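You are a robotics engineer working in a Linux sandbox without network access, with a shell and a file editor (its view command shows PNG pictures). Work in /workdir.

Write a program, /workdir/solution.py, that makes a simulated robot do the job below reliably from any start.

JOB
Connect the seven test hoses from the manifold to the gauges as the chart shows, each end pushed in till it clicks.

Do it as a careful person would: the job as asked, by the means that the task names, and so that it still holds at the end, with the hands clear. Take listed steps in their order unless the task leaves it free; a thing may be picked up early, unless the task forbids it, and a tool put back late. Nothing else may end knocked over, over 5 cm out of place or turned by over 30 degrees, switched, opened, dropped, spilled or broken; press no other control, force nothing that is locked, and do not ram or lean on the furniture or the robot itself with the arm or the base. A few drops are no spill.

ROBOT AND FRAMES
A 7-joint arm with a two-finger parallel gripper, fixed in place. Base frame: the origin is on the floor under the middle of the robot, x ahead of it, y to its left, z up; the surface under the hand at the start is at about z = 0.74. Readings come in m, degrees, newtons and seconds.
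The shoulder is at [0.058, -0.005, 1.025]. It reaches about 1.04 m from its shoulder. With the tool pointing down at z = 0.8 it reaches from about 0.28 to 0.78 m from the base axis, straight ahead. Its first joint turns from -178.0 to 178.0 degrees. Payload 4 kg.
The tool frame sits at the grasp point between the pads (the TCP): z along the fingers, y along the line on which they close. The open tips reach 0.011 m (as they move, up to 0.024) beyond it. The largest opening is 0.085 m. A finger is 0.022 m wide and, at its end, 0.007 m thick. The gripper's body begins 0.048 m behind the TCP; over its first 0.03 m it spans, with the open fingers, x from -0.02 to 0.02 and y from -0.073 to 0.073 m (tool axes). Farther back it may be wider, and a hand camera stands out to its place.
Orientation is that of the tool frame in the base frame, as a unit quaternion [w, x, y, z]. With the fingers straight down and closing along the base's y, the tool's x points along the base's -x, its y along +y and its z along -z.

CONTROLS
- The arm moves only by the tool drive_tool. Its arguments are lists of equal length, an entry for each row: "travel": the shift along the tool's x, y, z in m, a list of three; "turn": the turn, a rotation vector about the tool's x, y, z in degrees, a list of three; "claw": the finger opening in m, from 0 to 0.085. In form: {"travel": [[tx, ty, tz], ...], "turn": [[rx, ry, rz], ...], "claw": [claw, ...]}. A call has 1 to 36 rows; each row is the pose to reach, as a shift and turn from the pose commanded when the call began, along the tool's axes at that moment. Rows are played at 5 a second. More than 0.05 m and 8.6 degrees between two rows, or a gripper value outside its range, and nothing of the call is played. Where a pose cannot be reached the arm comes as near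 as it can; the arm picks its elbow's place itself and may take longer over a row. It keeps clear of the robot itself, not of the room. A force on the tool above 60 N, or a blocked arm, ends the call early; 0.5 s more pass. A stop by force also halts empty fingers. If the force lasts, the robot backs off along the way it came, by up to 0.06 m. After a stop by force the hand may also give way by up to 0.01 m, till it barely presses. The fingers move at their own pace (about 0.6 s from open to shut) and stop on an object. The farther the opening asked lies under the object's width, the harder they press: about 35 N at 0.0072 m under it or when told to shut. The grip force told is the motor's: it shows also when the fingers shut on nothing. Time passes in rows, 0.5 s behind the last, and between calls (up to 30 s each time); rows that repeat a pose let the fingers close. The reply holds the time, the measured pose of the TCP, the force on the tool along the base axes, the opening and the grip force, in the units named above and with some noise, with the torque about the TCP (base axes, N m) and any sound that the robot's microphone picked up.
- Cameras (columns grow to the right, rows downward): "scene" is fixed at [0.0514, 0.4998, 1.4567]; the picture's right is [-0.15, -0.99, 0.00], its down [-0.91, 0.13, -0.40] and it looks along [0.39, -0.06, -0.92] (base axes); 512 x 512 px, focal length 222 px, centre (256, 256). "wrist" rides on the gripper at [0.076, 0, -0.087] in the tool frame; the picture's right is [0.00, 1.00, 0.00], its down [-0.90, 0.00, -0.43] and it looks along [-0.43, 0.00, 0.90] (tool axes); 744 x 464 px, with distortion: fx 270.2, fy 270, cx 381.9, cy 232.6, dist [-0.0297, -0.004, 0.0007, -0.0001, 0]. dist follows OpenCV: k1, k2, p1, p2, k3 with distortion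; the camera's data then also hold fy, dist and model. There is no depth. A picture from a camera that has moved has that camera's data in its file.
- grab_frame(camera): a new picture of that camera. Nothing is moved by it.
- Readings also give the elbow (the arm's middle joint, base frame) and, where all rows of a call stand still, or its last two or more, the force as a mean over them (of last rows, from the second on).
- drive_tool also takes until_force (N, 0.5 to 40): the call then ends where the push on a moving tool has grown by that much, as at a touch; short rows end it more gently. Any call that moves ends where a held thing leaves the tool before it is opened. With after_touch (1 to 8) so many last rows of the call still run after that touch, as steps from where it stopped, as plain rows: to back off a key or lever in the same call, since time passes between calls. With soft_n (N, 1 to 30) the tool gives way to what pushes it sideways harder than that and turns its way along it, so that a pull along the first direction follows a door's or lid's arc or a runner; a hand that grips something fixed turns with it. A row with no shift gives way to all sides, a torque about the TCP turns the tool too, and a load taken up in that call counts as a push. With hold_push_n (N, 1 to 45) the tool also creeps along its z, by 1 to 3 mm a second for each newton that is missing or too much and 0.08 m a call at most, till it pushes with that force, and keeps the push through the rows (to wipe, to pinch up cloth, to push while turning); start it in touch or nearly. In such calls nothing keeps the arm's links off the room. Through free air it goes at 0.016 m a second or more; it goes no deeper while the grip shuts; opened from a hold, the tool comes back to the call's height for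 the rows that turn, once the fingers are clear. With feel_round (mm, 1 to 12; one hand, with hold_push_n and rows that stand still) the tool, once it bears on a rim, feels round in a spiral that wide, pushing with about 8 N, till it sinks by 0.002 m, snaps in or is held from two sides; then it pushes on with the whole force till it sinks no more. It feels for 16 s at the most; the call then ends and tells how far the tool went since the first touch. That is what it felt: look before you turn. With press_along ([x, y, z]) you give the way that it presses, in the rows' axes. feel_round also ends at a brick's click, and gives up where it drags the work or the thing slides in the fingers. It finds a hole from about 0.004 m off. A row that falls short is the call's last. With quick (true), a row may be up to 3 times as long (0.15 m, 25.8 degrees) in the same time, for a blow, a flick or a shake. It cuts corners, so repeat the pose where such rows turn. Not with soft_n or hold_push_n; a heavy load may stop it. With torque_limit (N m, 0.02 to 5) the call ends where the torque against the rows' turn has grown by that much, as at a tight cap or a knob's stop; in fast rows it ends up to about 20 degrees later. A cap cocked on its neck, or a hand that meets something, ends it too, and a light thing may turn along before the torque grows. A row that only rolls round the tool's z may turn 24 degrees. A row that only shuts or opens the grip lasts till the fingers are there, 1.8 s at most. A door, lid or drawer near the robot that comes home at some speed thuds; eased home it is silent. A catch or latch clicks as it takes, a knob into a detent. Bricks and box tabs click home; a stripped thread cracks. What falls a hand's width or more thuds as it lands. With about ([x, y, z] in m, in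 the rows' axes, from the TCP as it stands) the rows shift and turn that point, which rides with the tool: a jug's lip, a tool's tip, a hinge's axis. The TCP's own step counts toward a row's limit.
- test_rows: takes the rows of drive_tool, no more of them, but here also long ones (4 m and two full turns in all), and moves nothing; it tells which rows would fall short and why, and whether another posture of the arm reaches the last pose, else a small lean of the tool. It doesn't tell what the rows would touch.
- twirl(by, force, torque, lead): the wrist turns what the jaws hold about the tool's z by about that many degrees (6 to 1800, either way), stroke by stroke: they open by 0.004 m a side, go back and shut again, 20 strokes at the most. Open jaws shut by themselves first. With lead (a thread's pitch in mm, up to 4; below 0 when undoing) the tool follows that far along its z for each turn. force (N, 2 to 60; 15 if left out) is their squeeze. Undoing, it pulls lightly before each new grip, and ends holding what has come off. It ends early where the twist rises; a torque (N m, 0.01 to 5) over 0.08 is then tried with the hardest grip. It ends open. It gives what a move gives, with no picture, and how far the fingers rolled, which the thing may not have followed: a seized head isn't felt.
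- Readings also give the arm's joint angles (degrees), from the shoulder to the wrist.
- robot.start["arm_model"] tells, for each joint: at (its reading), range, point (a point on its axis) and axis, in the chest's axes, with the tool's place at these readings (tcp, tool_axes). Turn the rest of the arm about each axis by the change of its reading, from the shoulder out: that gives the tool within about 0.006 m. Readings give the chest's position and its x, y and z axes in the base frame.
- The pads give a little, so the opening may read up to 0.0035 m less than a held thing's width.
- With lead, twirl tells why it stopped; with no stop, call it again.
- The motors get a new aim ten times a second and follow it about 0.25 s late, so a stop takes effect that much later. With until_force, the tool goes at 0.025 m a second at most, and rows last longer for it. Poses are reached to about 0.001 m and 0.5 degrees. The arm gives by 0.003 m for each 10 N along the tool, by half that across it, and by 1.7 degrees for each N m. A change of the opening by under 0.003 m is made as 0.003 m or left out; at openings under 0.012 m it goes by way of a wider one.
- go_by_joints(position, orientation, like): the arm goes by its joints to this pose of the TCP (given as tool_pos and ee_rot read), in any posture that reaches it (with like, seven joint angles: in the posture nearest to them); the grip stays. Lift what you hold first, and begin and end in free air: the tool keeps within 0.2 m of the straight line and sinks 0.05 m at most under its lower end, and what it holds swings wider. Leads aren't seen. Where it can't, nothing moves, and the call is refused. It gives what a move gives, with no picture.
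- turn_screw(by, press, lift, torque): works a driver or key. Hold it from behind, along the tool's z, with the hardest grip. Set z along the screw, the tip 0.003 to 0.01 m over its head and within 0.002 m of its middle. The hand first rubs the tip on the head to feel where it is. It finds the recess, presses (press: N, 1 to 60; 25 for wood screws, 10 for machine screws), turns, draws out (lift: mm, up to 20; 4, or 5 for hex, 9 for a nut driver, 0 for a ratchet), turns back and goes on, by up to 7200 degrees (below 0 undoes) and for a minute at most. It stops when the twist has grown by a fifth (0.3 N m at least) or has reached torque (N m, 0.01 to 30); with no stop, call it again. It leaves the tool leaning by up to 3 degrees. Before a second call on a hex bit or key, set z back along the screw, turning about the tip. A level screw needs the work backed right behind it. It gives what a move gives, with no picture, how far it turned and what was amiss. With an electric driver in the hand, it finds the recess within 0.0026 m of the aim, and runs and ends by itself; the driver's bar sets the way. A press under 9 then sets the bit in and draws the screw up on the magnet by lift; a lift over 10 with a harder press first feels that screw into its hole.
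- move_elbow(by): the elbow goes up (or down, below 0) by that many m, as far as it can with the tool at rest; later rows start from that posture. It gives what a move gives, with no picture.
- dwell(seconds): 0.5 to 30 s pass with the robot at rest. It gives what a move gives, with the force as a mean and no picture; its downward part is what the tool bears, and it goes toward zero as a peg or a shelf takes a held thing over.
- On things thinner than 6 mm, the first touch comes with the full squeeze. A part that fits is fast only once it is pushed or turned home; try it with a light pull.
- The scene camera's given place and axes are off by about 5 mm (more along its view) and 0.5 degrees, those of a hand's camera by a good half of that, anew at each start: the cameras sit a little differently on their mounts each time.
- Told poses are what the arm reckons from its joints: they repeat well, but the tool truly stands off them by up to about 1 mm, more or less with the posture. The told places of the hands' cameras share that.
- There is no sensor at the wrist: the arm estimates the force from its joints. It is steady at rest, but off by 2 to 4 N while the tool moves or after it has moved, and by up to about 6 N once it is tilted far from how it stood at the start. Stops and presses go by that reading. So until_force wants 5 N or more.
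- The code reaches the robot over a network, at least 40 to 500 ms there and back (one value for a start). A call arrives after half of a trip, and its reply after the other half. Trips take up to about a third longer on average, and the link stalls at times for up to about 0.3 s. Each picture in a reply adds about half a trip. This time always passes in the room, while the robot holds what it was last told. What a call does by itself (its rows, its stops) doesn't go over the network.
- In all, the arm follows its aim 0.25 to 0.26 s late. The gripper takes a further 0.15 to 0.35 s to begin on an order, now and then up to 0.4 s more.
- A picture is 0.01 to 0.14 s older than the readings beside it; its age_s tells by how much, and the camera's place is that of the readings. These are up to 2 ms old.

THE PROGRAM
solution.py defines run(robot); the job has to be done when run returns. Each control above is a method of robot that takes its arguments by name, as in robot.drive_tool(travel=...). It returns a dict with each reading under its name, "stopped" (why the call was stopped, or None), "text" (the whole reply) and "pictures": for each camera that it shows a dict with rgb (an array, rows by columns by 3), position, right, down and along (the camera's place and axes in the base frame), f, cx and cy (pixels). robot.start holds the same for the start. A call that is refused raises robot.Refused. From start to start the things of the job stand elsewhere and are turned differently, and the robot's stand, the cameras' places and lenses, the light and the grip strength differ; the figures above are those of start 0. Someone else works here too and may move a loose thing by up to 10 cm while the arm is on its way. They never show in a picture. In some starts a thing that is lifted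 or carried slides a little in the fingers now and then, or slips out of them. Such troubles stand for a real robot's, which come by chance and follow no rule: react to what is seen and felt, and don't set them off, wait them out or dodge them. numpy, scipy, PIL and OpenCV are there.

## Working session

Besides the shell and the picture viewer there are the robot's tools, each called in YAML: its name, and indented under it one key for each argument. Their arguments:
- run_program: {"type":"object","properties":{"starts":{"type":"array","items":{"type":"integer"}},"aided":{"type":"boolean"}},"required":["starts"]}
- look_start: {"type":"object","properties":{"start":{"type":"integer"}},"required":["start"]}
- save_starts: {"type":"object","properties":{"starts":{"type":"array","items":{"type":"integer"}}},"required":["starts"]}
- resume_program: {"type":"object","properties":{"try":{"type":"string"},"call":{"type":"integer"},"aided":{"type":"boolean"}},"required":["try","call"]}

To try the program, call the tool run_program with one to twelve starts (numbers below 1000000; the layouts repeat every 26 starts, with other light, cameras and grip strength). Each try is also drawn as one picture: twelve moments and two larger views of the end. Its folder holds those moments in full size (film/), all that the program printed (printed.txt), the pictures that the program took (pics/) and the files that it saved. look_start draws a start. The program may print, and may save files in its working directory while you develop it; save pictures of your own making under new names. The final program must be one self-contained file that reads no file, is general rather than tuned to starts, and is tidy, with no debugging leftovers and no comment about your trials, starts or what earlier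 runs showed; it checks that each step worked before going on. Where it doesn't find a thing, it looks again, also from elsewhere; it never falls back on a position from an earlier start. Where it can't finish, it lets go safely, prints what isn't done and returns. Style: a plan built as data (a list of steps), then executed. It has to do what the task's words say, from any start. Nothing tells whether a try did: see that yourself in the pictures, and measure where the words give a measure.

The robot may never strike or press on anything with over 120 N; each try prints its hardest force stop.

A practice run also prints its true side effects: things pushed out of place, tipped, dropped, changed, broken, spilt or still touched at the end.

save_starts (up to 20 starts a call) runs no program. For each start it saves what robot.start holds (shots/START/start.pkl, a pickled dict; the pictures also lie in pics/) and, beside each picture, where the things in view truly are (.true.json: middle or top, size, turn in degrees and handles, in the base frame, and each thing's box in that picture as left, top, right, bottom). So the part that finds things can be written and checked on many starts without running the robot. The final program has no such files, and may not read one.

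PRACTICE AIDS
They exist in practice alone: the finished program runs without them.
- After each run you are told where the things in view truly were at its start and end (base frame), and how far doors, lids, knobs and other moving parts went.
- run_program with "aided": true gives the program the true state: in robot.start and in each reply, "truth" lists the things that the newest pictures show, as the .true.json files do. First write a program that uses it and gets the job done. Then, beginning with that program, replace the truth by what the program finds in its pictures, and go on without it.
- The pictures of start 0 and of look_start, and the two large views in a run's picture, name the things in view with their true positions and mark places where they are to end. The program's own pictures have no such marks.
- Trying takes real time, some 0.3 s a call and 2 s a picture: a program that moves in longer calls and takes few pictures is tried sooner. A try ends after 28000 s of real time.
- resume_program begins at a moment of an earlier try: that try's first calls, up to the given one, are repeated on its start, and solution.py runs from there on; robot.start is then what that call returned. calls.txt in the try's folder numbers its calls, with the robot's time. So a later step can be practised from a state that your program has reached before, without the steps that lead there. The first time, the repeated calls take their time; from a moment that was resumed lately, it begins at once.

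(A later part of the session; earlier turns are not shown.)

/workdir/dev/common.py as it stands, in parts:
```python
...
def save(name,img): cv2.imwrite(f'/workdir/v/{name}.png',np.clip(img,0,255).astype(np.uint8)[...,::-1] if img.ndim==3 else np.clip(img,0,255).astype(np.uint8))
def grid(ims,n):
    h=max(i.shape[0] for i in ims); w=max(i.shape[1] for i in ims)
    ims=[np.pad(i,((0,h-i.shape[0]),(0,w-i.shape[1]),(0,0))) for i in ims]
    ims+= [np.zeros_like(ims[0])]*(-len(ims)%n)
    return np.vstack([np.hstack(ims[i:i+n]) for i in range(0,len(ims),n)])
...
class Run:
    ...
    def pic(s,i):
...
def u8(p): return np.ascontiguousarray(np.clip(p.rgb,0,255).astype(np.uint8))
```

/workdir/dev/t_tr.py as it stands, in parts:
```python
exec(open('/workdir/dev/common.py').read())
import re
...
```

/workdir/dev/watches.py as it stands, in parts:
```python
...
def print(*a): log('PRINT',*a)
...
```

```bash
cd /workdir && export OMP_NUM_THREADS=1 OPENBLAS_NUM_THREADS=1; python3 dev/t_sum.py 034_start{1,10,16,17,19,25} | cut -c1-700; grep -h "doubtful_plugs\|plug_rises" runs/034_start*/log.txt | cut -c1-250
```

```text
start1  ; 
  whi@33  P(249,-128 az173 c0.0 t56) E^170>(259,-19) //  P(205,23 az-27 c2.2 t10) lay(285,12) P(228,20 az-16 c0.2 t45) INLE^-30  E^-130 ; 
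  bla@159  P(253,74 az178 c0.2 t45) G^-50>(-67,-73) //  P(-14,-85 az-178 c1.2 t45) RETU^180 !  G^-30 POP ! G^-40 ; 
  yel@274  P(274,171 az167 c0.4 t45) C^-110>(-221,123) //  P(-202,104 az166 c2.0 t35) lay(-269,86) P(-244,75 az166 c0.0 t56) TOOL^170  C^170 ;  ! H !
  ora@504  P(-285,-10 az11 c1.8 t35) F^-130>(285,91) //  P(257,40 az46 c1.5 t45) PILO^-170  F^-130 ; 
  red@606  P(160,-84 az155 c1.3 t45) A^-90>(-343,56) //  P(-359,45 az99 c0.5 t45) RELI^-170  A^-90 ; 
  gre@707  P(-256,131 az28 c1.7 t45) D^-120>(202,-74) //  P(182,-74 az-55 c0.8 t35) LOW^-160  D^-50 ; 
  blu@808  P(-194,-28 az17 c0.4 t45) B^-100>(-276,108) //  P(-162,78 az-180 c2.1 t35) HIGH^-150 ! POP H comb P(-291,22 az-138 c0.0 t56) HIGH^-160  B^-100
  check@976 t2269  ; 
  whi@996  ! ! ! ! ! ! //  ! ! ! ! ! ! ! !
start10  ; 
  whi@33  P(240,-49 az-178 c0.9 t56) E^-150>(253,56) //  P(146,58 az-6 c2.4 t0) lay(242,31) ! H comb P(214,39 az-16 c0.0 t56) INLE^-30  E^180 ; 
  bla@167  P(272,91 az-143 c1.2 t35) lay(240,120) P(239,120 az143 c0.0 t56) G^-50>(321,108) //  P(164,72 az34 c1.6 t35) RETU^-150  G^-20 ; 
  yel@288  P(262,160 az-159 c1.6 t35) lay(270,150) P(268,150 az136 c0.0 t56) C^-110>(-240,91) ! P(427,212 az74 c0.3 t56) TOOL^-130>(257,167) //  P(228,141 az33 c2.1 t20) lay(282,168) P(264,160 az37 c1.3 t35) C^170 ! lay(285,143) ! H comb P(285,36 az-150 c0.8 t35) C^170  TOOL^170 ; 
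  ora@508  P(-214,-3 az13 c0.8 t45) F^-0>(-105,-91) POP ! lay(240,120) P(358,125 az60 c0.0 t56) F^-120>(285,91) //  ! ! H comb P(304,20 az75 c1.3 t45) PILO^180  F^-30 ; 
  red@736  P(140,-94 az-155 c0.3 t56) A^-90>(-337,74) ! P(160,-125 az-139 c0.6 t56) A^-90>(-337,74) //  P(-306,85 az172 c0.2 t45) RELI^180  A^180 ; 
  gre@853  P(-241,195 az-5 c2.7 t0) lay(-210,180) P(-210,180 az71 c0.1 t56) D^-120>(202,-74) //  P(160,-85 az-61 c0.9 t35) lay(214,-109) P(200,-94 az-48 c0.2 t45) LOW^-170  D^-120 ; 
  blu@998  P(-123,-91 az8 c1.1 t56) B^-100>(-285,91) //  P(-176,40 az170 c2.2 t10) lay(-314,-86) P(-258,-34 az-134 c0.0 t56) HIGH^-170  B^-90
  check@1117 t2792  ; 
  bla@1136  //  P(226,-18 az-77 c0.3 t56) G^-40  RETU^10
  check@1202 t2984 
start16  ; 
  whi@33  P(250,-78 az166 c0.0 t56) E^-140>(257,-37) //  H comb ! POP P(94,55 az34 c0.2 t45) INLE^-30  ; 
  bla@147  P(214,33 az163 c0.0 t56) G^-50>(-67,-73) //  P(-25,-97 az178 c1.4 t45) RETU^180  G^-40 ; 
  yel@244  P(268,164 az169 c1.0 t45) C^-110>(-259,19) //  P(-206,35 az-164 c1.6 t35) lay(-282,-37) P(-216,-9 az-145 c0.8 t35) TOOL^-150  C^-150 ; 
  ora@361  P(-189,92 az33 c0.0 t56) F^-140>(298,-56) ! P(-219,129 az94 c1.7 t56) F^-140>(298,-56) //  P(276,-120 az-4 c0.6 t45) PILO^180  F^-60 ; 
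  red@492  P(150,-92 az149 c0.4 t45) A^180>(67,-74) //  P(66,-78 az-49 c0.2 t45) RELI^-170  A^-140 ; 
  gre@595  P(-234,198 az-24 c2.5 t-10) lay(-420,-60) P(-420,-59 az-132 c0.0 t56) D^-120>(202,-74) //  P(163,-76 az-44 c0.2 t45) LOW^-160  D^-110 ; 
  blu@773  P(-145,-106 az17 c0.0 t56) B^-80>(-298,-56) //  H comb P(-176,-38 az-180 c2.4 t0) lay(-304,-109) P(-225,-66 az-161 c1.3 t45) HIGH^-160  B^-100
  check@928 t2049  D^-110 ; 
  whi@990  //  ! H comb H comb H comb P(269,-45 az-88 c1.0 t35) E^-120 ! H comb ! H comb ! P(163,-71 az-149 c1.3 t35) E^-120 ! lay(286,-57) H comb POP ! ! !
start17  ; 
  whi@33  P(138,-106 az-168 c0.0 t56) E^-20>(-150,-90) //  P(-93,-97 az-175 c1.0 t56) INLE^-30 ! lay(264,-99) P(237,-81 az-58 c0.4 t56) INLE^-30  E^-140 ; 
  bla@206  P(297,53 az-162 c0.2 t45) G^-120>(337,72) //  P(321,80 az24 c0.2 t45) RETU^-150  G^10 ; 
  yel@311  P(211,160 az164 c0.0 t56) C^-130>(149,-92) //  H comb POP ! P(14,-73 az93 c1.3 t56) C^-140>(149,-92) P(124,-72 az-11 c1.6 t35) TOOL^-150  C^-140 ; 
  ora@531  H lay(390,30) P(486,32 az-5 c0.0 t56) F^-110>(267,122) //  P(196,25 az62 c2.2 t10) lay(309,-99) ! POP ! ! P(206,56 az62 c1.9 t35) lay(297,-121) ! POP ! ! ! !  ; 
  red@751  P(230,-32 az160 c1.3 t56) A^-130>(59,-92) ! P(217,-30 az165 c0.5 t45) A^-130>(59,-92) //  P(88,-98 az-30 c0.8 t35) lay(84,-99) P(88,-97 az-11 c0.0 t56) RELI^-130  A^-130 ; 
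  gre@888  H lay(360,30) P(269,134 az106 c0.3 t56) D^-90>(-195,-90) //  P(-43,-48 az-69 c0.2 t45) LOW^-130  D^-100 ; 
  blu@1023  P(-262,-85 az-35 c3.3 t-10) lay(240,-60) P(479,167 az56 c1.1 t56) B^-120>(104,-92) //  ! P(108,-89 az36 c0.5 t45) HIGH^-120  B^-90
  check@1183 t2659  ; 
  bla@1201  ! P(226,-27 az-23 c2.2 t10) lay(420,150) P(424,150 az41 c0.7 t45) G^-120>(349,18) //  P(322,-48 az27 c0.2 t45) RETU^10 ! lay(364,73) P(308,44 az-10 c0.0 t56) RETU^-0 POP ! lay(364,73) H comb P(327,-71 az-92 c1.6 t35) RETU^10
start19  ; 
  whi@33  P(218,-83 az178 c0.0 t56) E^180>(253,-56) //  P(226,-33 az-46 c1.8 t45) INLE^-30  E^180 ; 
  bla@131  P(218,132 az-177 c1.0 t45) G^-50>(-67,-73) //  P(-30,-102 az179 c0.8 t35) RETU^-150  G^0 ; 
  yel@232  P(214,212 az-177 c2.8 t10) lay(240,210) P(240,203 az92 c0.3 t56) C^-30>(-253,-56) //  P(-237,-53 az-136 c0.8 t35) TOOL^-150  C^-170 ; 
  ora@394  P(-236,6 az6 c2.2 t10) lay(240,210) P(242,206 az125 c0.0 t56) F^-120>(292,-74) //  P(262,-58 az-54 c0.9 t45) PILO^-160 ! lay(277,-72) P(267,-70 az-8 c0.2 t45) PILO^-160 ! lay(277,-72) H comb H comb H comb H comb ! ! H comb P(63,-55 az111 c1.1 t45) PILO^-160  F^-120 ; 
  red@911  P(263,-6 az-179 c0.1 t56) A^-90>(-349,-19) //  P(-311,-3 az-152 c0.2 t45) RELI^-150  A^-90 ; 
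  gre@1015  P(-192,119 az21 c2.7 t10) lay(240,210) P(240,212 az133 c0.0 t56) D^-120>(202,-74) //  P(155,-76 az-58 c0.7 t45) LOW^-150  D^-110 ; 
  blu@1137  P(-255,-125 az28 c1.3 t35) B^-100>(-292,-73)
start25  ; 
  whi@33  P(278,-92 az162 c0.2 t45) E^-150>(247,-73) //  P(220,-11 az-42 c1.3 t56) INLE^-30  E^180 ; 
  bla@127  P(223,61 az178 c0.0 t56) RETU^180>(292,57) //  P(262,80 az-60 c1.7 t45) G^-40  RETU^170 ; 
  yel@222  P(193,228 az122 c0.3 t45) C^-130>(-240,90) //  P(-191,89 az176 c2.1 t20) lay(-284,-26) P(-232,-7 az-155 c3.2 t45) TOOL^180 ! lay(-284,-26) H comb P(-202,-14 az-112 c0.0 t56) TOOL^170  C^180 ; 
  ora@501  P(-242,19 az-5 c0.2 t45) F^0>(-96,-108) POP ! lay(240,120) P(372,-105 az-68 c0.2 t45) F^-30>(-104,-92) ! lay(240,120) H ! P(273,124 az126 c0.0 t56) F^-30>(-112,-74) //  P(-48,-123 az-116 c1.4 t35) PILO^-150  F^-30 ; 
  red@753  P(162,-98 az-144 c0.7 t56) A^-110>(-343,55) //  P(-314,46 az-176 c0.2 t45) RELI^170  A^180 ; 
  gre@855  P(-238,130 az4 c0.4 t45) D^-130>(202,-73) //  P(173,-150 az-67 c0.6 t45) LOW^180  D^-140 ; 
  blu@959  P(-256,-115 az13 c0.0 t56) HIGH^170>(-242,-57) //  P(-225,-39 az-143 c0.6 t45) B^-120  HIGH^180
  check@1052 t2332  ; 
  bla@1071  //  H comb P(295,22 az-22 c0.8 t35) G^-40  RETU^10
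  check@1159 t2583 
< 993 plug_rises 1.5s 6 pics -0.5/0.54 -1.0/0.44 -0.2/0.58 0.2/0.47 0.5/0.55 -0.2/0.45 1.2/0.50 0.0/0.52 0.2/0.47 0.0/0.58 0.0/0.47
< 993 doubtful_plugs 2.2s ['G', 'RETURN', 'C', 'TOOL', 'F', 'PILOT', 'RELIEF', 'D', 'LOW', 'B', 'HIGH'][]
< 1133 plug_rises 1.9s 6 pics 0.5/0.47 0.2/0.51 0.0/0.37 0.2/0.44 -0.8/0.57 -0.5/0.60 0.2/0.41 -0.2/0.60 -0.5/0.49 0.2/0.49 0.2/0.45 0.0/0.49 1.5/0.46
< 1133 doubtful_plugs 2.9s ['E', 'INLET', 'RETURN', 'TOOL', 'C', 'F', 'PILOT', 'A', 'RELIEF', 'D', 'LOW', 'B', 'HIGH'][]
< 1220 plug_rises 1.9s 6 pics 0.8/0.45 -0.8/0.50 0.2/0.37 0.0/0.46 -0.5/0.56 -0.2/0.54 0.5/0.40 0.0/0.59 -0.2/0.51 0.2/0.50 0.0/0.41 -0.2/0.51 0.2/0.50 -1.2/0.51
< 1220 doubtful_plugs 2.8s ['E', 'INLET', 'RETURN', 'TOOL', 'C', 'F', 'PILOT', 'A', 'RELIEF', 'D', 'LOW', 'B', 'HIGH', 'G'][]
< 860 plug_rises 2.0s 6 pics 0.0/0.55 0.8/0.40 -0.5/0.42 -1.8/0.51 0.0/0.53 0.2/0.39 1.2/0.58 0.2/0.40 -0.5/0.59 -0.2/0.42 0.0/0.51 0.0/0.39 -0.2/0.48 0.2/0.45
< 860 doubtful_plugs 2.9s ['G', 'RETURN', 'E', 'INLET', 'C', 'TOOL', 'F', 'PILOT', 'A', 'RELIEF', 'D', 'LOW', 'B', 'HIGH'][]
< 945 plug_rises 1.9s 6 pics -1.0/0.51 -0.2/0.53 -0.8/0.41 0.0/0.53 -0.2/0.49 -0.2/0.57 -0.2/0.45 0.2/0.33 -0.8/0.51 4.2/0.42 -1.0/0.51 1.2/0.49 -1.2/0.44
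< 945 doubtful_plugs 2.8s ['INLET', 'G', 'RETURN', 'C', 'TOOL', 'F', 'PILOT', 'A', 'RELIEF', 'D', 'LOW', 'B', 'HIGH']['D']
< 1198 plug_rises 1.6s 6 pics 0.0/0.44 0.0/0.49 -0.2/0.58 0.0/0.53 0.0/0.63 0.0/0.59 -0.5/0.45 0.0/0.59 0.2/0.54 0.0/0.56 0.5/0.56
< 1198 doubtful_plugs 2.4s ['E', 'INLET', 'C', 'TOOL', 'F', 'A', 'RELIEF', 'D', 'LOW', 'B', 'HIGH'][]
< 1065 plug_rises 1.9s 6 pics 0.0/0.47 0.8/0.47 -1.0/0.54 0.0/0.43 0.8/0.51 -0.8/0.46 0.0/0.58 -0.2/0.44 0.5/0.60 0.2/0.44 0.0/0.51 1.2/0.43 -0.5/0.54 0.2/0.51
< 1065 doubtful_plugs 2.7s ['E', 'INLET', 'G', 'RETURN', 'C', 'TOOL', 'F', 'PILOT', 'A', 'RELIEF', 'D', 'LOW', 'B', 'HIGH'][]
< 1068 plug_rises 2.0s 6 pics 0.0/0.43 -0.8/0.46 -0.2/0.39 0.2/0.53 0.8/0.53 0.0/0.58 0.0/0.46 -0.5/0.60 -0.2/0.53 0.2/0.52 0.8/0.48 0.2/0.53 0.5/0.54
< 1068 doubtful_plugs 2.8s ['E', 'INLET', 'RETURN', 'C', 'TOOL', 'F', 'PILOT', 'A', 'RELIEF', 'D', 'LOW', 'HIGH', 'B'][]
< 1177 plug_rises 1.8s 6 pics -0.5/0.44 0.2/0.45 0.0/0.45 0.2/0.54 0.0/0.46 0.0/0.57 0.0/0.47 -0.2/0.59 -0.2/0.54 -0.2/0.53 0.0/0.50 0.2/0.55 0.0/0.56 0.0/0.54
< 1177 doubtful_plugs 2.7s ['E', 'INLET', 'RETURN', 'C', 'TOOL', 'F', 'PILOT', 'A', 'RELIEF', 'D', 'LOW', 'HIGH', 'B', 'G'][]
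< 1036 plug_rises 1.9s 6 pics 0.2/0.46 0.8/0.55 1.0/0.55 -0.2/0.37 -0.2/0.55 -0.2/0.49 -0.2/0.59 0.2/0.43 0.5/0.57 -0.2/0.45 -0.2/0.54 -0.2/0.52 0.0/0.52 -0.2/0.56
< 1036 doubtful_plugs 2.8s ['E', 'INLET', 'G', 'RETURN', 'C', 'TOOL', 'F', 'PILOT', 'A', 'RELIEF', 'D', 'LOW', 'B', 'HIGH'][]
< 910 plug_rises 2.1s 6 pics -0.2/0.55 0.0/0.48 0.5/0.59 -0.5/0.50 1.0/0.59 0.2/0.51 1.0/0.53 0.5/0.49 0.0/0.49 -0.5/0.56 -0.2/0.54 -0.5/0.50 0.0/0.53 0.5/0.53
< 910 doubtful_plugs 2.9s ['C', 'TOOL', 'F', 'PILOT', 'A', 'RELIEF', 'G', 'RETURN', 'E', 'INLET', 'D', 'LOW', 'B', 'HIGH'][]
< 949 plug_rises 1.8s 6 pics 0.0/0.42 -1.0/0.47 0.0/0.49 0.5/0.38 0.0/0.54 -1.0/0.45 0.5/0.53 -1.0/0.32 0.2/0.56 -1.0/0.39 0.0/0.52 0.2/0.38 -0.2/0.49 -1.0/0.35
< 949 doubtful_plugs 2.8s ['E', 'INLET', 'G', 'RETURN', 'C', 'TOOL', 'F', 'PILOT', 'A', 'RELIEF', 'D', 'LOW', 'B', 'HIGH'][]
< 838 plug_rises 1.8s 6 pics -0.2/0.38 -0.2/0.52 0.5/0.51 -0.2/0.44 -0.2/0.55 0.5/0.48 0.0/0.59 -0.5/0.46 -1.0/0.60 0.0/0.43 0.2/0.51 0.2/0.43 -0.2/0.52 0.8/0.49
< 838 doubtful_plugs 2.7s ['E', 'INLET', 'G', 'RETURN', 'C', 'TOOL', 'F', 'PILOT', 'A', 'RELIEF', 'D', 'LOW', 'B', 'HIGH'][]
```

View /workdir/runs/034_start7/film.png

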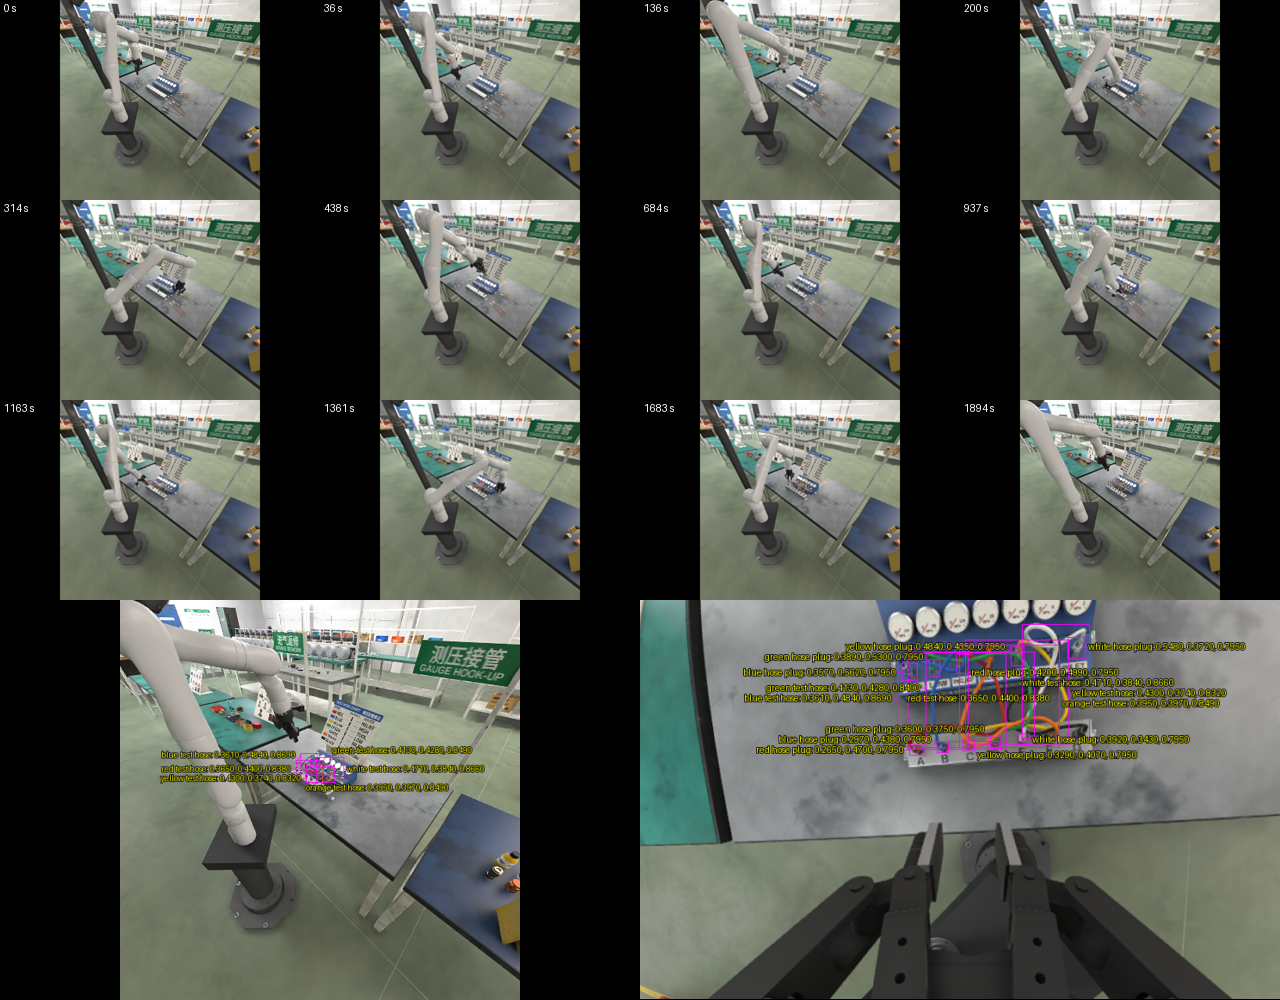

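```bash
cd /workdir && export OMP_NUM_THREADS=1 OPENBLAS_NUM_THREADS=1; python3 dev/t_tr.py 1:852:874 17:562:580 17:598:605 | cut -c1-210; python3 - <<'E'
exec(open('/workdir/dev/common.py').read())
ims=[]
for n,cs in (('034_start17',(607,609,611)),('034_start1',(854,856,858))):
    R=Run(n); print(n,[i for i in R.meta if cs[0]-3<=i<=cs[-1]+3])
    for c in [i for i in R.meta if cs[0]-2<=i<=cs[-1]+2][:3]:
        im=u8(R.pic(c)).copy(); cv2.putText(im,f'{n} {c}',(3,15),0,0.5,(255,0,255),2); ims.append(im)
save('m',grid(ims,2))
E
```

```text
--- 1:852:874
852 d (-108 -95 122) F(1 0 -3) o21.6 
853 d (-107 -95 211) F(1 1 -3) o21.6 
854 d (-107 -95 211) F(0 1 -3) o30.4  | t=1963 plug in both ends of the blue hose
855 g (-218 37 323) F(0 1 -1) o30.4 
856 g (-233 63 192) F(2 -1 -0) o30.4 
858 g (-272 -16 152) F(2 1 -1) o30.4 
859 | locate blue 2 pics r1.85 (-162.4 77.9 17.5) az-180 el-36 s0.67 T(-163.0 77.9 18.0) tilt 52 T(-90.2 0.8 55.0) t | plug_grasp cost 2.1 (-162.4 77.9 17.5) az-180 el-36 s0.67 tilt 35 roll 16 depth 0.0 claw 23
860 g (-169 72 157) F(2 -1 -1) o30.4 
861 g (-168 72 97) F(0 0 -0) o30.4 
863 d (-169 72 64) F(1 1 1) o20.8 red~(-113 73 78)
864 d (-170 74 41) F(-0 0 4) o20.8 red~(-114 74 66) blu(-162 81 17)t55
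865 d (-169 73 40) F(0 -0 3) o15.1  | pick o 0.0151 curl -0.6 [-6.9 -2.1 23.4] pitch 54.8 yaw 0.3 0.69 T(-161.6 79.3 16.0) tilt 56 tool[-7.2 -0.6 24 | lean_toward HIGH lean -150 | carry (-162 78 200) (-137 50 2
866 d (-162 75 208) F(3 -3 -5) o15.1 red~(-118 75 136) blu~(-51 63 149) | *
867 d (-164 75 194) F(1 0 -1) o15.1 
868 d (-153 56 223) F(2 -0 -7) o15.1 red~(-114 67 145) blu~(-46 55 158) | *
869 d (-158 64 214) F(2 -0 -3) o15.1 
870 d (-138 21 234) F(4 3 -7) o14.7 red~(-107 47 151) red(-47 127 56)t8 red(-135 0 57)t2 blu~(-42 46 169) | *
871 d (-145 32 230) F(0 0 -3) o14.7  | carry SETBACK a hose is caught on something
872 d (-138 37 257) F(8 7 -17) o14.7 red~(-107 55 173) red(-126 8 96)t16 | !!['heard: pop'] | lay_down SETBACK a plug was pulled out of its port
873 d (-134 40 255) F(2 -0 -3) o29.6 red~(-94 52 79) red(-46 129 57)t4 red(-28 73 18)t52 blu~(-58 70 106) blu(-136 84 24)t26 | !!['heard: thud']
874 d (-134 40 254) F(2 -1 -1) o29.6  | recover 
--- 17:562:580
562 d (472 32 25) F(1 -1 -2) o27.6 
563 d (472 32 25) F(1 -1 -2) o17.3 ora(253 18 8)t94 | pick o 0.0173 curl -1.0 [-7.1 -0.5 21. ] pitch 33.8 yaw 0.1 0.75  | first_port F lean -110 land (267 122 42) | carry (380 32 168) (279 29 -30)h (279 29 35)h
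564 d (366 36 185) F(2 -0 -2) o17.3 ora~(267 23 156) ora(238 12 23)t27
565 d (272 103 294) F(2 -1 -4) o17.3 ora~(252 12 202) ora(242 16 25)t5
566 d (228 79 344) F(0 -1 -1) o17.3 ora~(264 17 251) ora(264 29 69)t3
567 d (216 156 325) F(1 -2 -3) o17.3 ora~(257 110 241) ora(254 117 59)t4
568 d (210 143 279) F(-1 0 -2) o17.3 ora~(259 109 203) ora(244 122 25)t8
569 d (141 -11 212) F(1 1 -2) o17.3 ora~(210 -26 167) ora(212 44 21)t38
570 d (63 -72 122) F(0 2 -1) o17.3 ora~(145 -78 105) ora(198 23 11)t71
571 d (63 -72 91) F(-0 -0 0) o17.3 ora~(141 -83 83)
572 d (84 -16 92) F(-1 -1 -3) o17.3 ora~(147 -54 100)
574 d (84 -18 87) F(0 1 -2) o17.3 red(231 -33 7)t90
575 d (84 -18 88) F(-0 1 -2) o17.3 
576 d (84 -17 79) F(-1 0 0) o17.3 ora~(144 -58 88) | *
577 d (83 -18 79) F(-1 -1 -0) o17.3  | *
578 d (85 -17 82) F(-0 0 -2) o17.3 
579 d (84 -17 79) F(-0 -0 0) o17.3  | *
580 d (84 -17 79) F(-0 -0 -1) o17.3  | *
--- 17:598:605
598 d (88 -6 96) F(3 1 18) o9.2 
599 d (87 -9 94) F(3 3 17) o9.2 
600 d (87 -11 90) F(4 2 13) o9.2  | !!['heard: snap']
601 d (87 -10 90) F(-0 -3 0) o9.2  | push True depth 15.3 
602 d (87 -8 90) F(-0 -1 -1) o21.6 
603 d (57 -93 120) F(-1 1 -1) o21.6 ora~(137 -60 72)
604 d (56 -93 209) F(-0 0 -2) o21.6 
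605 d (56 -93 210) F(-0 -0 -3) o29.7  | t=1338 plug in both ends of the orange hose
034_start17 [607, 609, 611]
034_start1 [857, 859]
```

View /workdir/v/m.png

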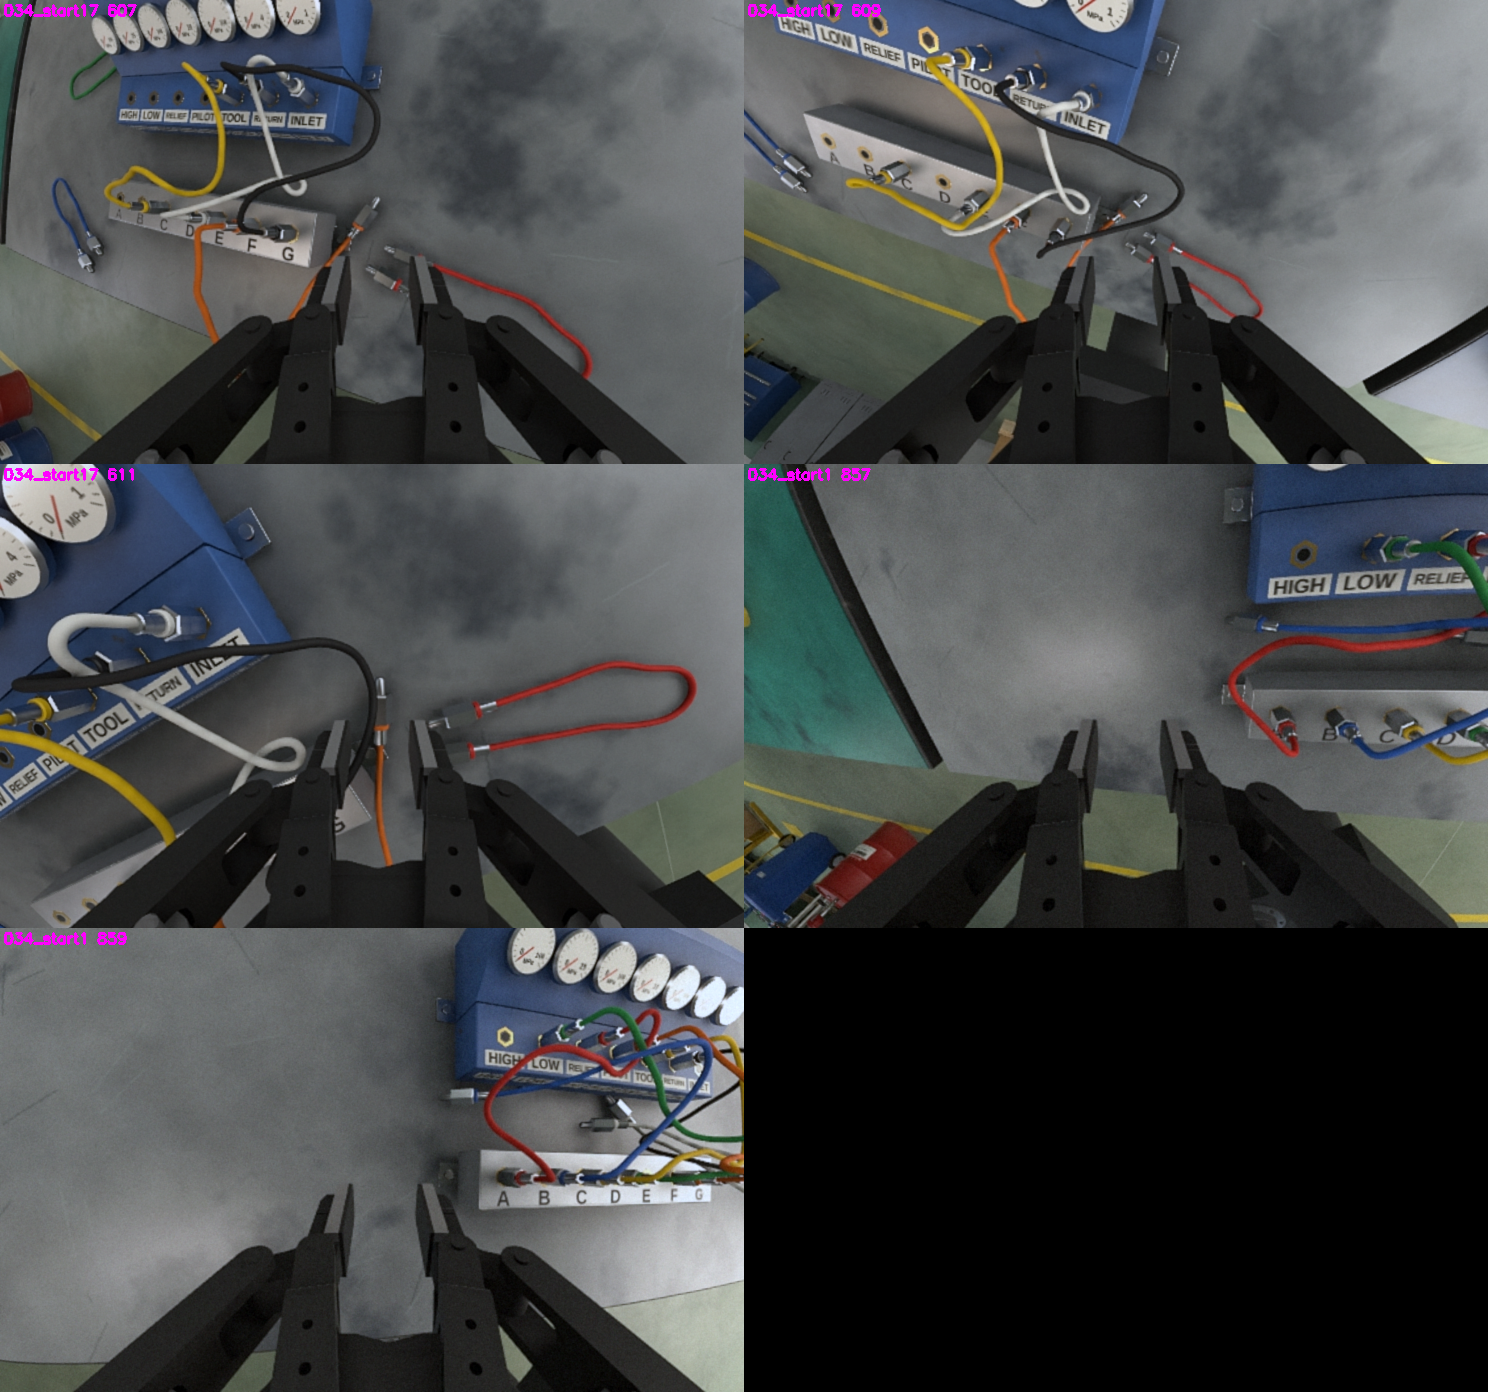

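```bash
cd /workdir && wc -l src/* && cat src/a_base* src/b_arm*
```

```text
   130 src/a_base.py
   213 src/b_arm.py
    86 src/c_picture.py
   116 src/d_bench.py
   262 src/e1_hose.py
    52 src/e2_grasp.py
   127 src/f_room.py
    94 src/g_motion.py
   176 src/h_finder.py
   358 src/i_hands.py
   248 src/j_plugger.py
   147 src/k_job.py
  2009 total
"""Connect the seven test hoses from the manifold to the gauges as the chart shows.

The bench frame has its origin on the table under the manifold's middle port,
x along the ports from A to G, y toward the gauges and z up.
"""
from collections import namedtuple
from functools import partial
from itertools import product

import cv2
import numpy as np
from scipy import ndimage, optimize, spatial
from scipy.spatial.transform import Rotation

TABLE = 0.74
PORT_HEIGHT = 0.042
PORT_PITCH = 0.045
GAUGE_ROW = 0.13
TABLE_EDGE = -0.165
HOSE_LENGTH = 0.336
SWING_ROWS = 5  # a hanging hose swings to and fro once in so many rows
MAST = np.array([-0.053, 0.177, 1.52])
HUES = {"red": 3, "orange": 28, "yellow": 71, "green": 142, "blue": 245}

# The chart: for each hose, its manifold port and its gauge.
CHART = {"red": ("A", "RELIEF"), "blue": ("B", "HIGH"), "yellow": ("C", "TOOL"), "green": ("D", "LOW"),
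         "white": ("E", "INLET"), "orange": ("F", "PILOT"), "black": ("G", "RETURN")}
PORTS = [*"ABCDEFG", "HIGH", "LOW", "RELIEF", "PILOT", "TOOL", "RETURN", "INLET"]
ENDS = {colour: [PORTS.index(name) for name in names] for colour, names in CHART.items()}

UP = np.array([0.0, 0.0, 1.0])
Pose = namedtuple("Pose", "p R")
Plug = namedtuple("Plug", "centre way score")
Hose = namedtuple("Hose", "points seen plugs")


class Setback(Exception):
    """A step did not work out and may be tried again."""


class Shortfall(Setback):
    """The arm could not follow its rows."""


# ---------------------------------------------------------------- geometry

def unit(v):
    v = np.asarray(v, float)
    return v / np.maximum(np.linalg.norm(v, axis=-1, keepdims=True), 1e-12)


def dot(a, b):
    return (a * b).sum(-1)


def heading(angle):
    """Level unit vectors for angles in radians."""
    return np.stack([np.cos(angle), np.sin(angle), np.zeros_like(angle)], -1)


def at_height(points, height):
    """Points moved up or down to a height over the table."""
    return points * [1, 1, 0] + (TABLE + height) * UP


def turn(axis, degrees):
    return Rotation.from_rotvec(np.radians(degrees) * unit(axis)).as_matrix()


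def frame(z, x):
    """Axes (as columns) with the given z, and x as near as can be to the given one."""
    z = unit(z)
    x = unit(x - z * dot(x, z)[..., None])
    return np.stack([x, np.cross(z, x), np.broadcast_to(z, x.shape)], -1)


def shifted(pose, by):
    return Pose(pose.p + by, pose.R)


def between(a, b, step=0.04, degrees=8.0):
    """Poses from a (left out) to b, no farther apart than the given step and turn."""
    w = Rotation.from_matrix(a.R.T @ b.R).as_rotvec()
    n = int(np.ceil(max(np.linalg.norm(b.p - a.p) / step, np.degrees(np.linalg.norm(w)) / degrees, 0.5)))
    return [Pose(a.p + (b.p - a.p) * k / n, a.R @ Rotation.from_rotvec(w * k / n).as_matrix())
            for k in range(1, n + 1)]


def through(start, poses, step=0.04, degrees=8.0):
    rows = []
    for pose in poses:
        rows += between(rows[-1] if rows else start, pose, step, degrees)
    return rows


def pick_out(poses, k):
    return Pose(poses.p[k], poses.R[k])


def stacked(poses):
    return Pose(np.array([pose.p for pose in poses]), np.array([pose.R for pose in poses]))


def combinations(*choices):
    """Every combination of the choices, as one flat array for each."""
    return [values.ravel() for values in np.meshgrid(*choices)]


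def over(value, limit):
    return np.maximum(value - limit, 0)


def curve(start, out, end, back):
    """Points on a smooth curve that leaves start by out and arrives at end against back."""
    t = np.linspace(0, 1, 60)[:, None]
    return (1 - t) ** 3 * start + 3 * t * (1 - t) * ((1 - t) * (start + out) + t * (end + back)) + t ** 3 * end


def read_pose(reply):
    w, x, y, z = reply["ee_rot"]
    return Pose(np.array(reply["tool_pos"], float), Rotation.from_quat([x, y, z, w]).as_matrix())


def lattice(centre, ex, ey, half_x, half_y, step):
    """A grid of points in a plane, as rows along ey and columns along ex."""
    nx, ny = round(half_x / step), round(half_y / step)
    ys, xs = np.mgrid[-ny:ny + 1, -nx:nx + 1] * step
    return centre + xs[..., None] * ex + ys[..., None] * ey


# ---------------------------------------------------------------- the arm

class Kinematics:
    """The arm's joints, for many postures at once."""

    def __init__(self, start):
        model = start["arm_model"]
        axes, origin = np.array(start["chest axes"]).T, np.array(start["chest position"])
        self.zero = np.radians(model["at"])
        self.limit = np.radians(model["range"])
        self.points = np.array(model["point"]) @ axes.T + origin
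        self.axes = unit(np.array(model["axis"]) @ axes.T)
        self.tool = Pose(axes @ model["tcp"] + origin, axes @ np.array(model["tool_axes"]).T)

    def forward(self, q):
        R, t = np.broadcast_to(np.eye(3), (len(q), 3, 3)), np.zeros((len(q), 3))
        points, axes = [], []
        for i, (point, axis) in enumerate(zip(self.points, self.axes)):
            points.append(R @ point + t)
            axes.append(R @ axis)
            R = R @ Rotation.from_rotvec((q[:, i, None] - self.zero[i]) * axis).as_matrix()
            t = points[-1] - R @ point
        return R @ self.tool.p + t, R @ self.tool.R, np.stack(points, 1), np.stack(axes, 1)

    def mast_gap(self, q):
        """How far the arm's links stay from the mast on the pedestal and from its head."""
        tcp, _, points, _ = self.forward(q)
        corners = [points[:, 1], points[:, 3], points[:, 5], tcp]
        links = np.concatenate([np.linspace(a, b, 12) for a, b in zip(corners, corners[1:])])
        pole = np.linalg.norm((links - MAST)[..., :2], axis=-1) - 0.09
        return np.minimum(pole, np.linalg.norm(links - MAST - [0.04, 0, 0], axis=-1) - 0.125).min(0)

    def solve(self, p, R, margin=4.0):
        """Elbow-up postures for tool poses, and whether they reach them within the limits.

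        Toward the mast, the elbow swivels so that the arm reaches around it.
        """
        wrist = p - 0.31 * R[:, :, 2] - self.points[0]
        q = np.tile([0.0, 0.6, 0.0, 1.4, 0.0, 1.0, 0.0], (len(p), 1))
        bearing = np.arctan2(wrist[:, 1], wrist[:, 0])
        swivel = -np.clip(2 * (bearing - np.radians(80)), 0, np.radians(85))
        q[:, 0], q[:, 2] = bearing + swivel / 2, swivel
        axes = self.forward(q)[3]
        tool_z, forearm = R[:, :, 2], -axes[:, 4]
        hinge = unit(np.cross(forearm, tool_z))
        q[:, 4] = np.arctan2(dot(np.cross(axes[:, 5], hinge), axes[:, 4]), dot(axes[:, 5], hinge))
        q[:, 5] = np.arccos(np.clip(dot(forearm, tool_z), -1, 1))
        _, now, _, axes = self.forward(q)
        q[:, 6] = np.arctan2(dot(np.cross(now[:, :, 0], R[:, :, 0]), axes[:, 6]), dot(now[:, :, 0], R[:, :, 0]))
        low, high = (self.limit + np.radians([margin, -margin])).T
        low[3] = np.radians(12 + margin)
        for k in range(24):
            q = np.clip(q, low, high)
            tcp, now, points, axes = self.forward(q)
            error = np.hstack([p - tcp, 0.3 * Rotation.from_matrix(R @ now.transpose(0, 2, 1)).as_rotvec()])
            if k == 23:
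                break
            J = np.concatenate([np.cross(axes, tcp[:, None] - points), 0.3 * axes], 2)
            drift = np.zeros_like(q)
            drift[:, 2] = 0.3 * (swivel - q[:, 2]) * (k < 14)
            for _ in range(2):
                rest = error - np.einsum("nj,njk->nk", drift, J)
                gram = J.transpose(0, 2, 1) @ J + 2e-4 * np.eye(6)
                step = drift + (J @ np.linalg.solve(gram, rest[..., None]))[..., 0]
                free = ~(((q <= low) & (step < 0)) | ((q >= high) & (step > 0)))
                J, drift = J * free[..., None], drift * free
            q = q + step * np.minimum(1, 0.4 / np.maximum(abs(step).max(1, keepdims=True), 1e-9))
        return q, (np.linalg.norm(error, axis=1) < 0.002) & (abs(q[:, 2] - swivel) < np.radians(50)) & (self.mast_gap(q) > 0)


class Arm:
    """Moves the tool through poses given in the base frame and takes pictures."""

    def __init__(self, robot):
        self.robot = robot
        self.joints = Kinematics(robot.start)
        self.reply = robot.start
        self.aim = read_pose(robot.start)
        self.claw = 0.085
        self.clicks = self.pops = 0
        self.mount = np.zeros(6)
        self.balance = np.ones(3, np.float32)
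        self.eyes = []
        self._note_eye(Picture(robot.start["pictures"]["wrist"]))

    @property
    def pose(self):
        return read_pose(self.reply)

    @property
    def posture(self):
        return np.radians(self.reply["joint angles"])

    @property
    def force(self):
        return np.array(self.reply.get("mean force", self.reply["wrist_force"]))

    @property
    def opening(self):
        return self.reply["opening"]

    def _listen(self, reply):
        sounds = " ".join(line for line in reply["text"].splitlines() if line.startswith("heard"))
        self.clicks += "snap" in sounds or "click" in sounds
        self.pops += sounds.count("pop")
        if "pop" in sounds:
            self.aim = self.pose
            raise Setback("a plug was pulled out of its port")

    def _note(self, reply):
        self.reply = reply
        self._listen(reply)

    def _note_eye(self, picture):
        """Keep the hand camera's told pose in the tool frame, as a median over the pictures."""
        tool = self.pose
        self.eyes.append(np.c_[tool.R.T @ picture.told.R, tool.R.T @ (picture.told.p - tool.p)])
        eye = np.median(self.eyes, 0)
        self.eye = Pose(eye[:, 3], Rotation.from_matrix(eye[:, :3]).as_matrix())

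    def _drive(self, rows, force=None):
        """Play rows, perhaps only till the hand meets a force. Tells whether it did."""
        start, guard = self.aim, {"until_force": force} if force else {}
        self._note(self.robot.drive_tool(
            travel=[(start.R.T @ (row.p - start.p)).tolist() for row in rows],
            turn=[Rotation.from_matrix(start.R.T @ row.R).as_rotvec(degrees=True).tolist() for row in rows],
            claw=[self.claw] * len(rows), **guard))
        stopped, short = self.reply["stopped"] or "", "out of reach" in self.reply["text"]
        self.aim = self.pose if stopped or short else rows[-1]
        if short:
            raise Shortfall("the hand fell short")
        if stopped and "as was asked" not in stopped:
            raise Setback("the hand was stopped")
        return bool(stopped)

    def move(self, *poses, claw=None, step=0.03, degrees=7.0, rest=0):
        """Go straight through the poses."""
        if claw is not None:
            self.claw = float(claw)
        rows = through(self.aim, poses or [self.aim], step, degrees)
        rows += rows[-1:] * rest
        for first in range(0, len(rows), 20):
            self._drive(rows[first:first + 20])

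    def feel(self, shift, force, step):
        """Go straight by a shift, or till the hand meets something. Tells whether it did."""
        start = self.aim
        met = self._drive(between(start, shifted(start, shift), max(step, np.linalg.norm(shift) / 30)), force)
        if met:
            self.aim = shifted(start, unit(shift) * dot(self.pose.p - start.p, unit(shift)))
        return met

    def _joint_way(self, pose, posture, shares):
        """Poses at shares of the way on which the joints turn evenly to the posture of a pose."""
        shares = np.r_[0, shares, 1][:, None]
        p, R = self.joints.forward(self.posture + shares * (posture - self.posture))[:2]
        blend = np.hstack([1 - shares, shares])
        errors = Rotation.from_matrix([self.aim.R @ R[0].T, pose.R @ R[-1].T]).as_rotvec()
        p, R = p + blend @ [self.aim.p - p[0], pose.p - p[-1]], Rotation.from_rotvec(blend @ errors).as_matrix() @ R
        return [Pose(*row) for row in zip(p, R)][1:-1]

    def glide(self, pose, posture, force=None):
        """Go to a pose as the joints would, so gently that a hanging hose is not set swinging.

        With a force, the hand stops where it is held back by that much, and gives way. Tells whether it did.
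        """
        steps = len(through(self.aim, self._joint_way(pose, posture, [0.25, 0.5, 0.75, 1]), 0.035, 6.5))
        if steps > 22:
            return (self.glide(*self._joint_way(pose, posture, [0.5]), (self.posture + posture) / 2, force)
                    or self.glide(pose, posture, force))
        start, speeds = self.aim, np.convolve(np.ones(steps), np.convolve(*np.ones((2, 1 if force else SWING_ROWS))))
        rows = through(start, self._joint_way(pose, posture, np.cumsum(speeds) / speeds.sum()), 0.048, 8.3)
        try:
            held_back = self._drive(rows, force)
        except Shortfall:
            self.swing(pose, posture)
            return False
        if held_back:
            self.move(shifted(self.aim, 0.015 * unit(start.p - self.aim.p)))
        return held_back

    def swing(self, pose, posture):
        """Go to a pose in free air by the joints."""
        x, y, z, w = Rotation.from_matrix(pose.R).as_quat()
        try:
            self._note(self.robot.go_by_joints(position=pose.p.tolist(), orientation=[w, x, y, z],
                                               like=np.degrees(posture).tolist()))
        except self.robot.Refused:
            if min(pose.p[2], self.aim.p[2]) < TABLE + 0.14:
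                raise Setback("the arm found no way to a pose") from None
            self.move(pose)
        self.aim = pose
        if self.reply["stopped"] or np.linalg.norm(self.pose.p - pose.p) > 0.005:
            self.aim = self.pose
            raise Setback("the arm was stopped on its way")

    def wait(self, seconds):
        self._note(self.robot.dwell(seconds=seconds))

    def look(self, camera="wrist"):
        reply = self.robot.grab_frame(camera=camera)
        self._listen(reply)
        picture = Picture(reply["pictures"][camera])
        if camera == "wrist":
            self._note_eye(picture)
            axes = picture.told.R @ self.eye.R.T
            picture.tool = Pose(picture.told.p - axes @ self.eye.p, axes)
            picture.rgb *= self.balance
            picture.remount(self.mount)
            picture.hide_fingers(self.opening)
        return picture
```

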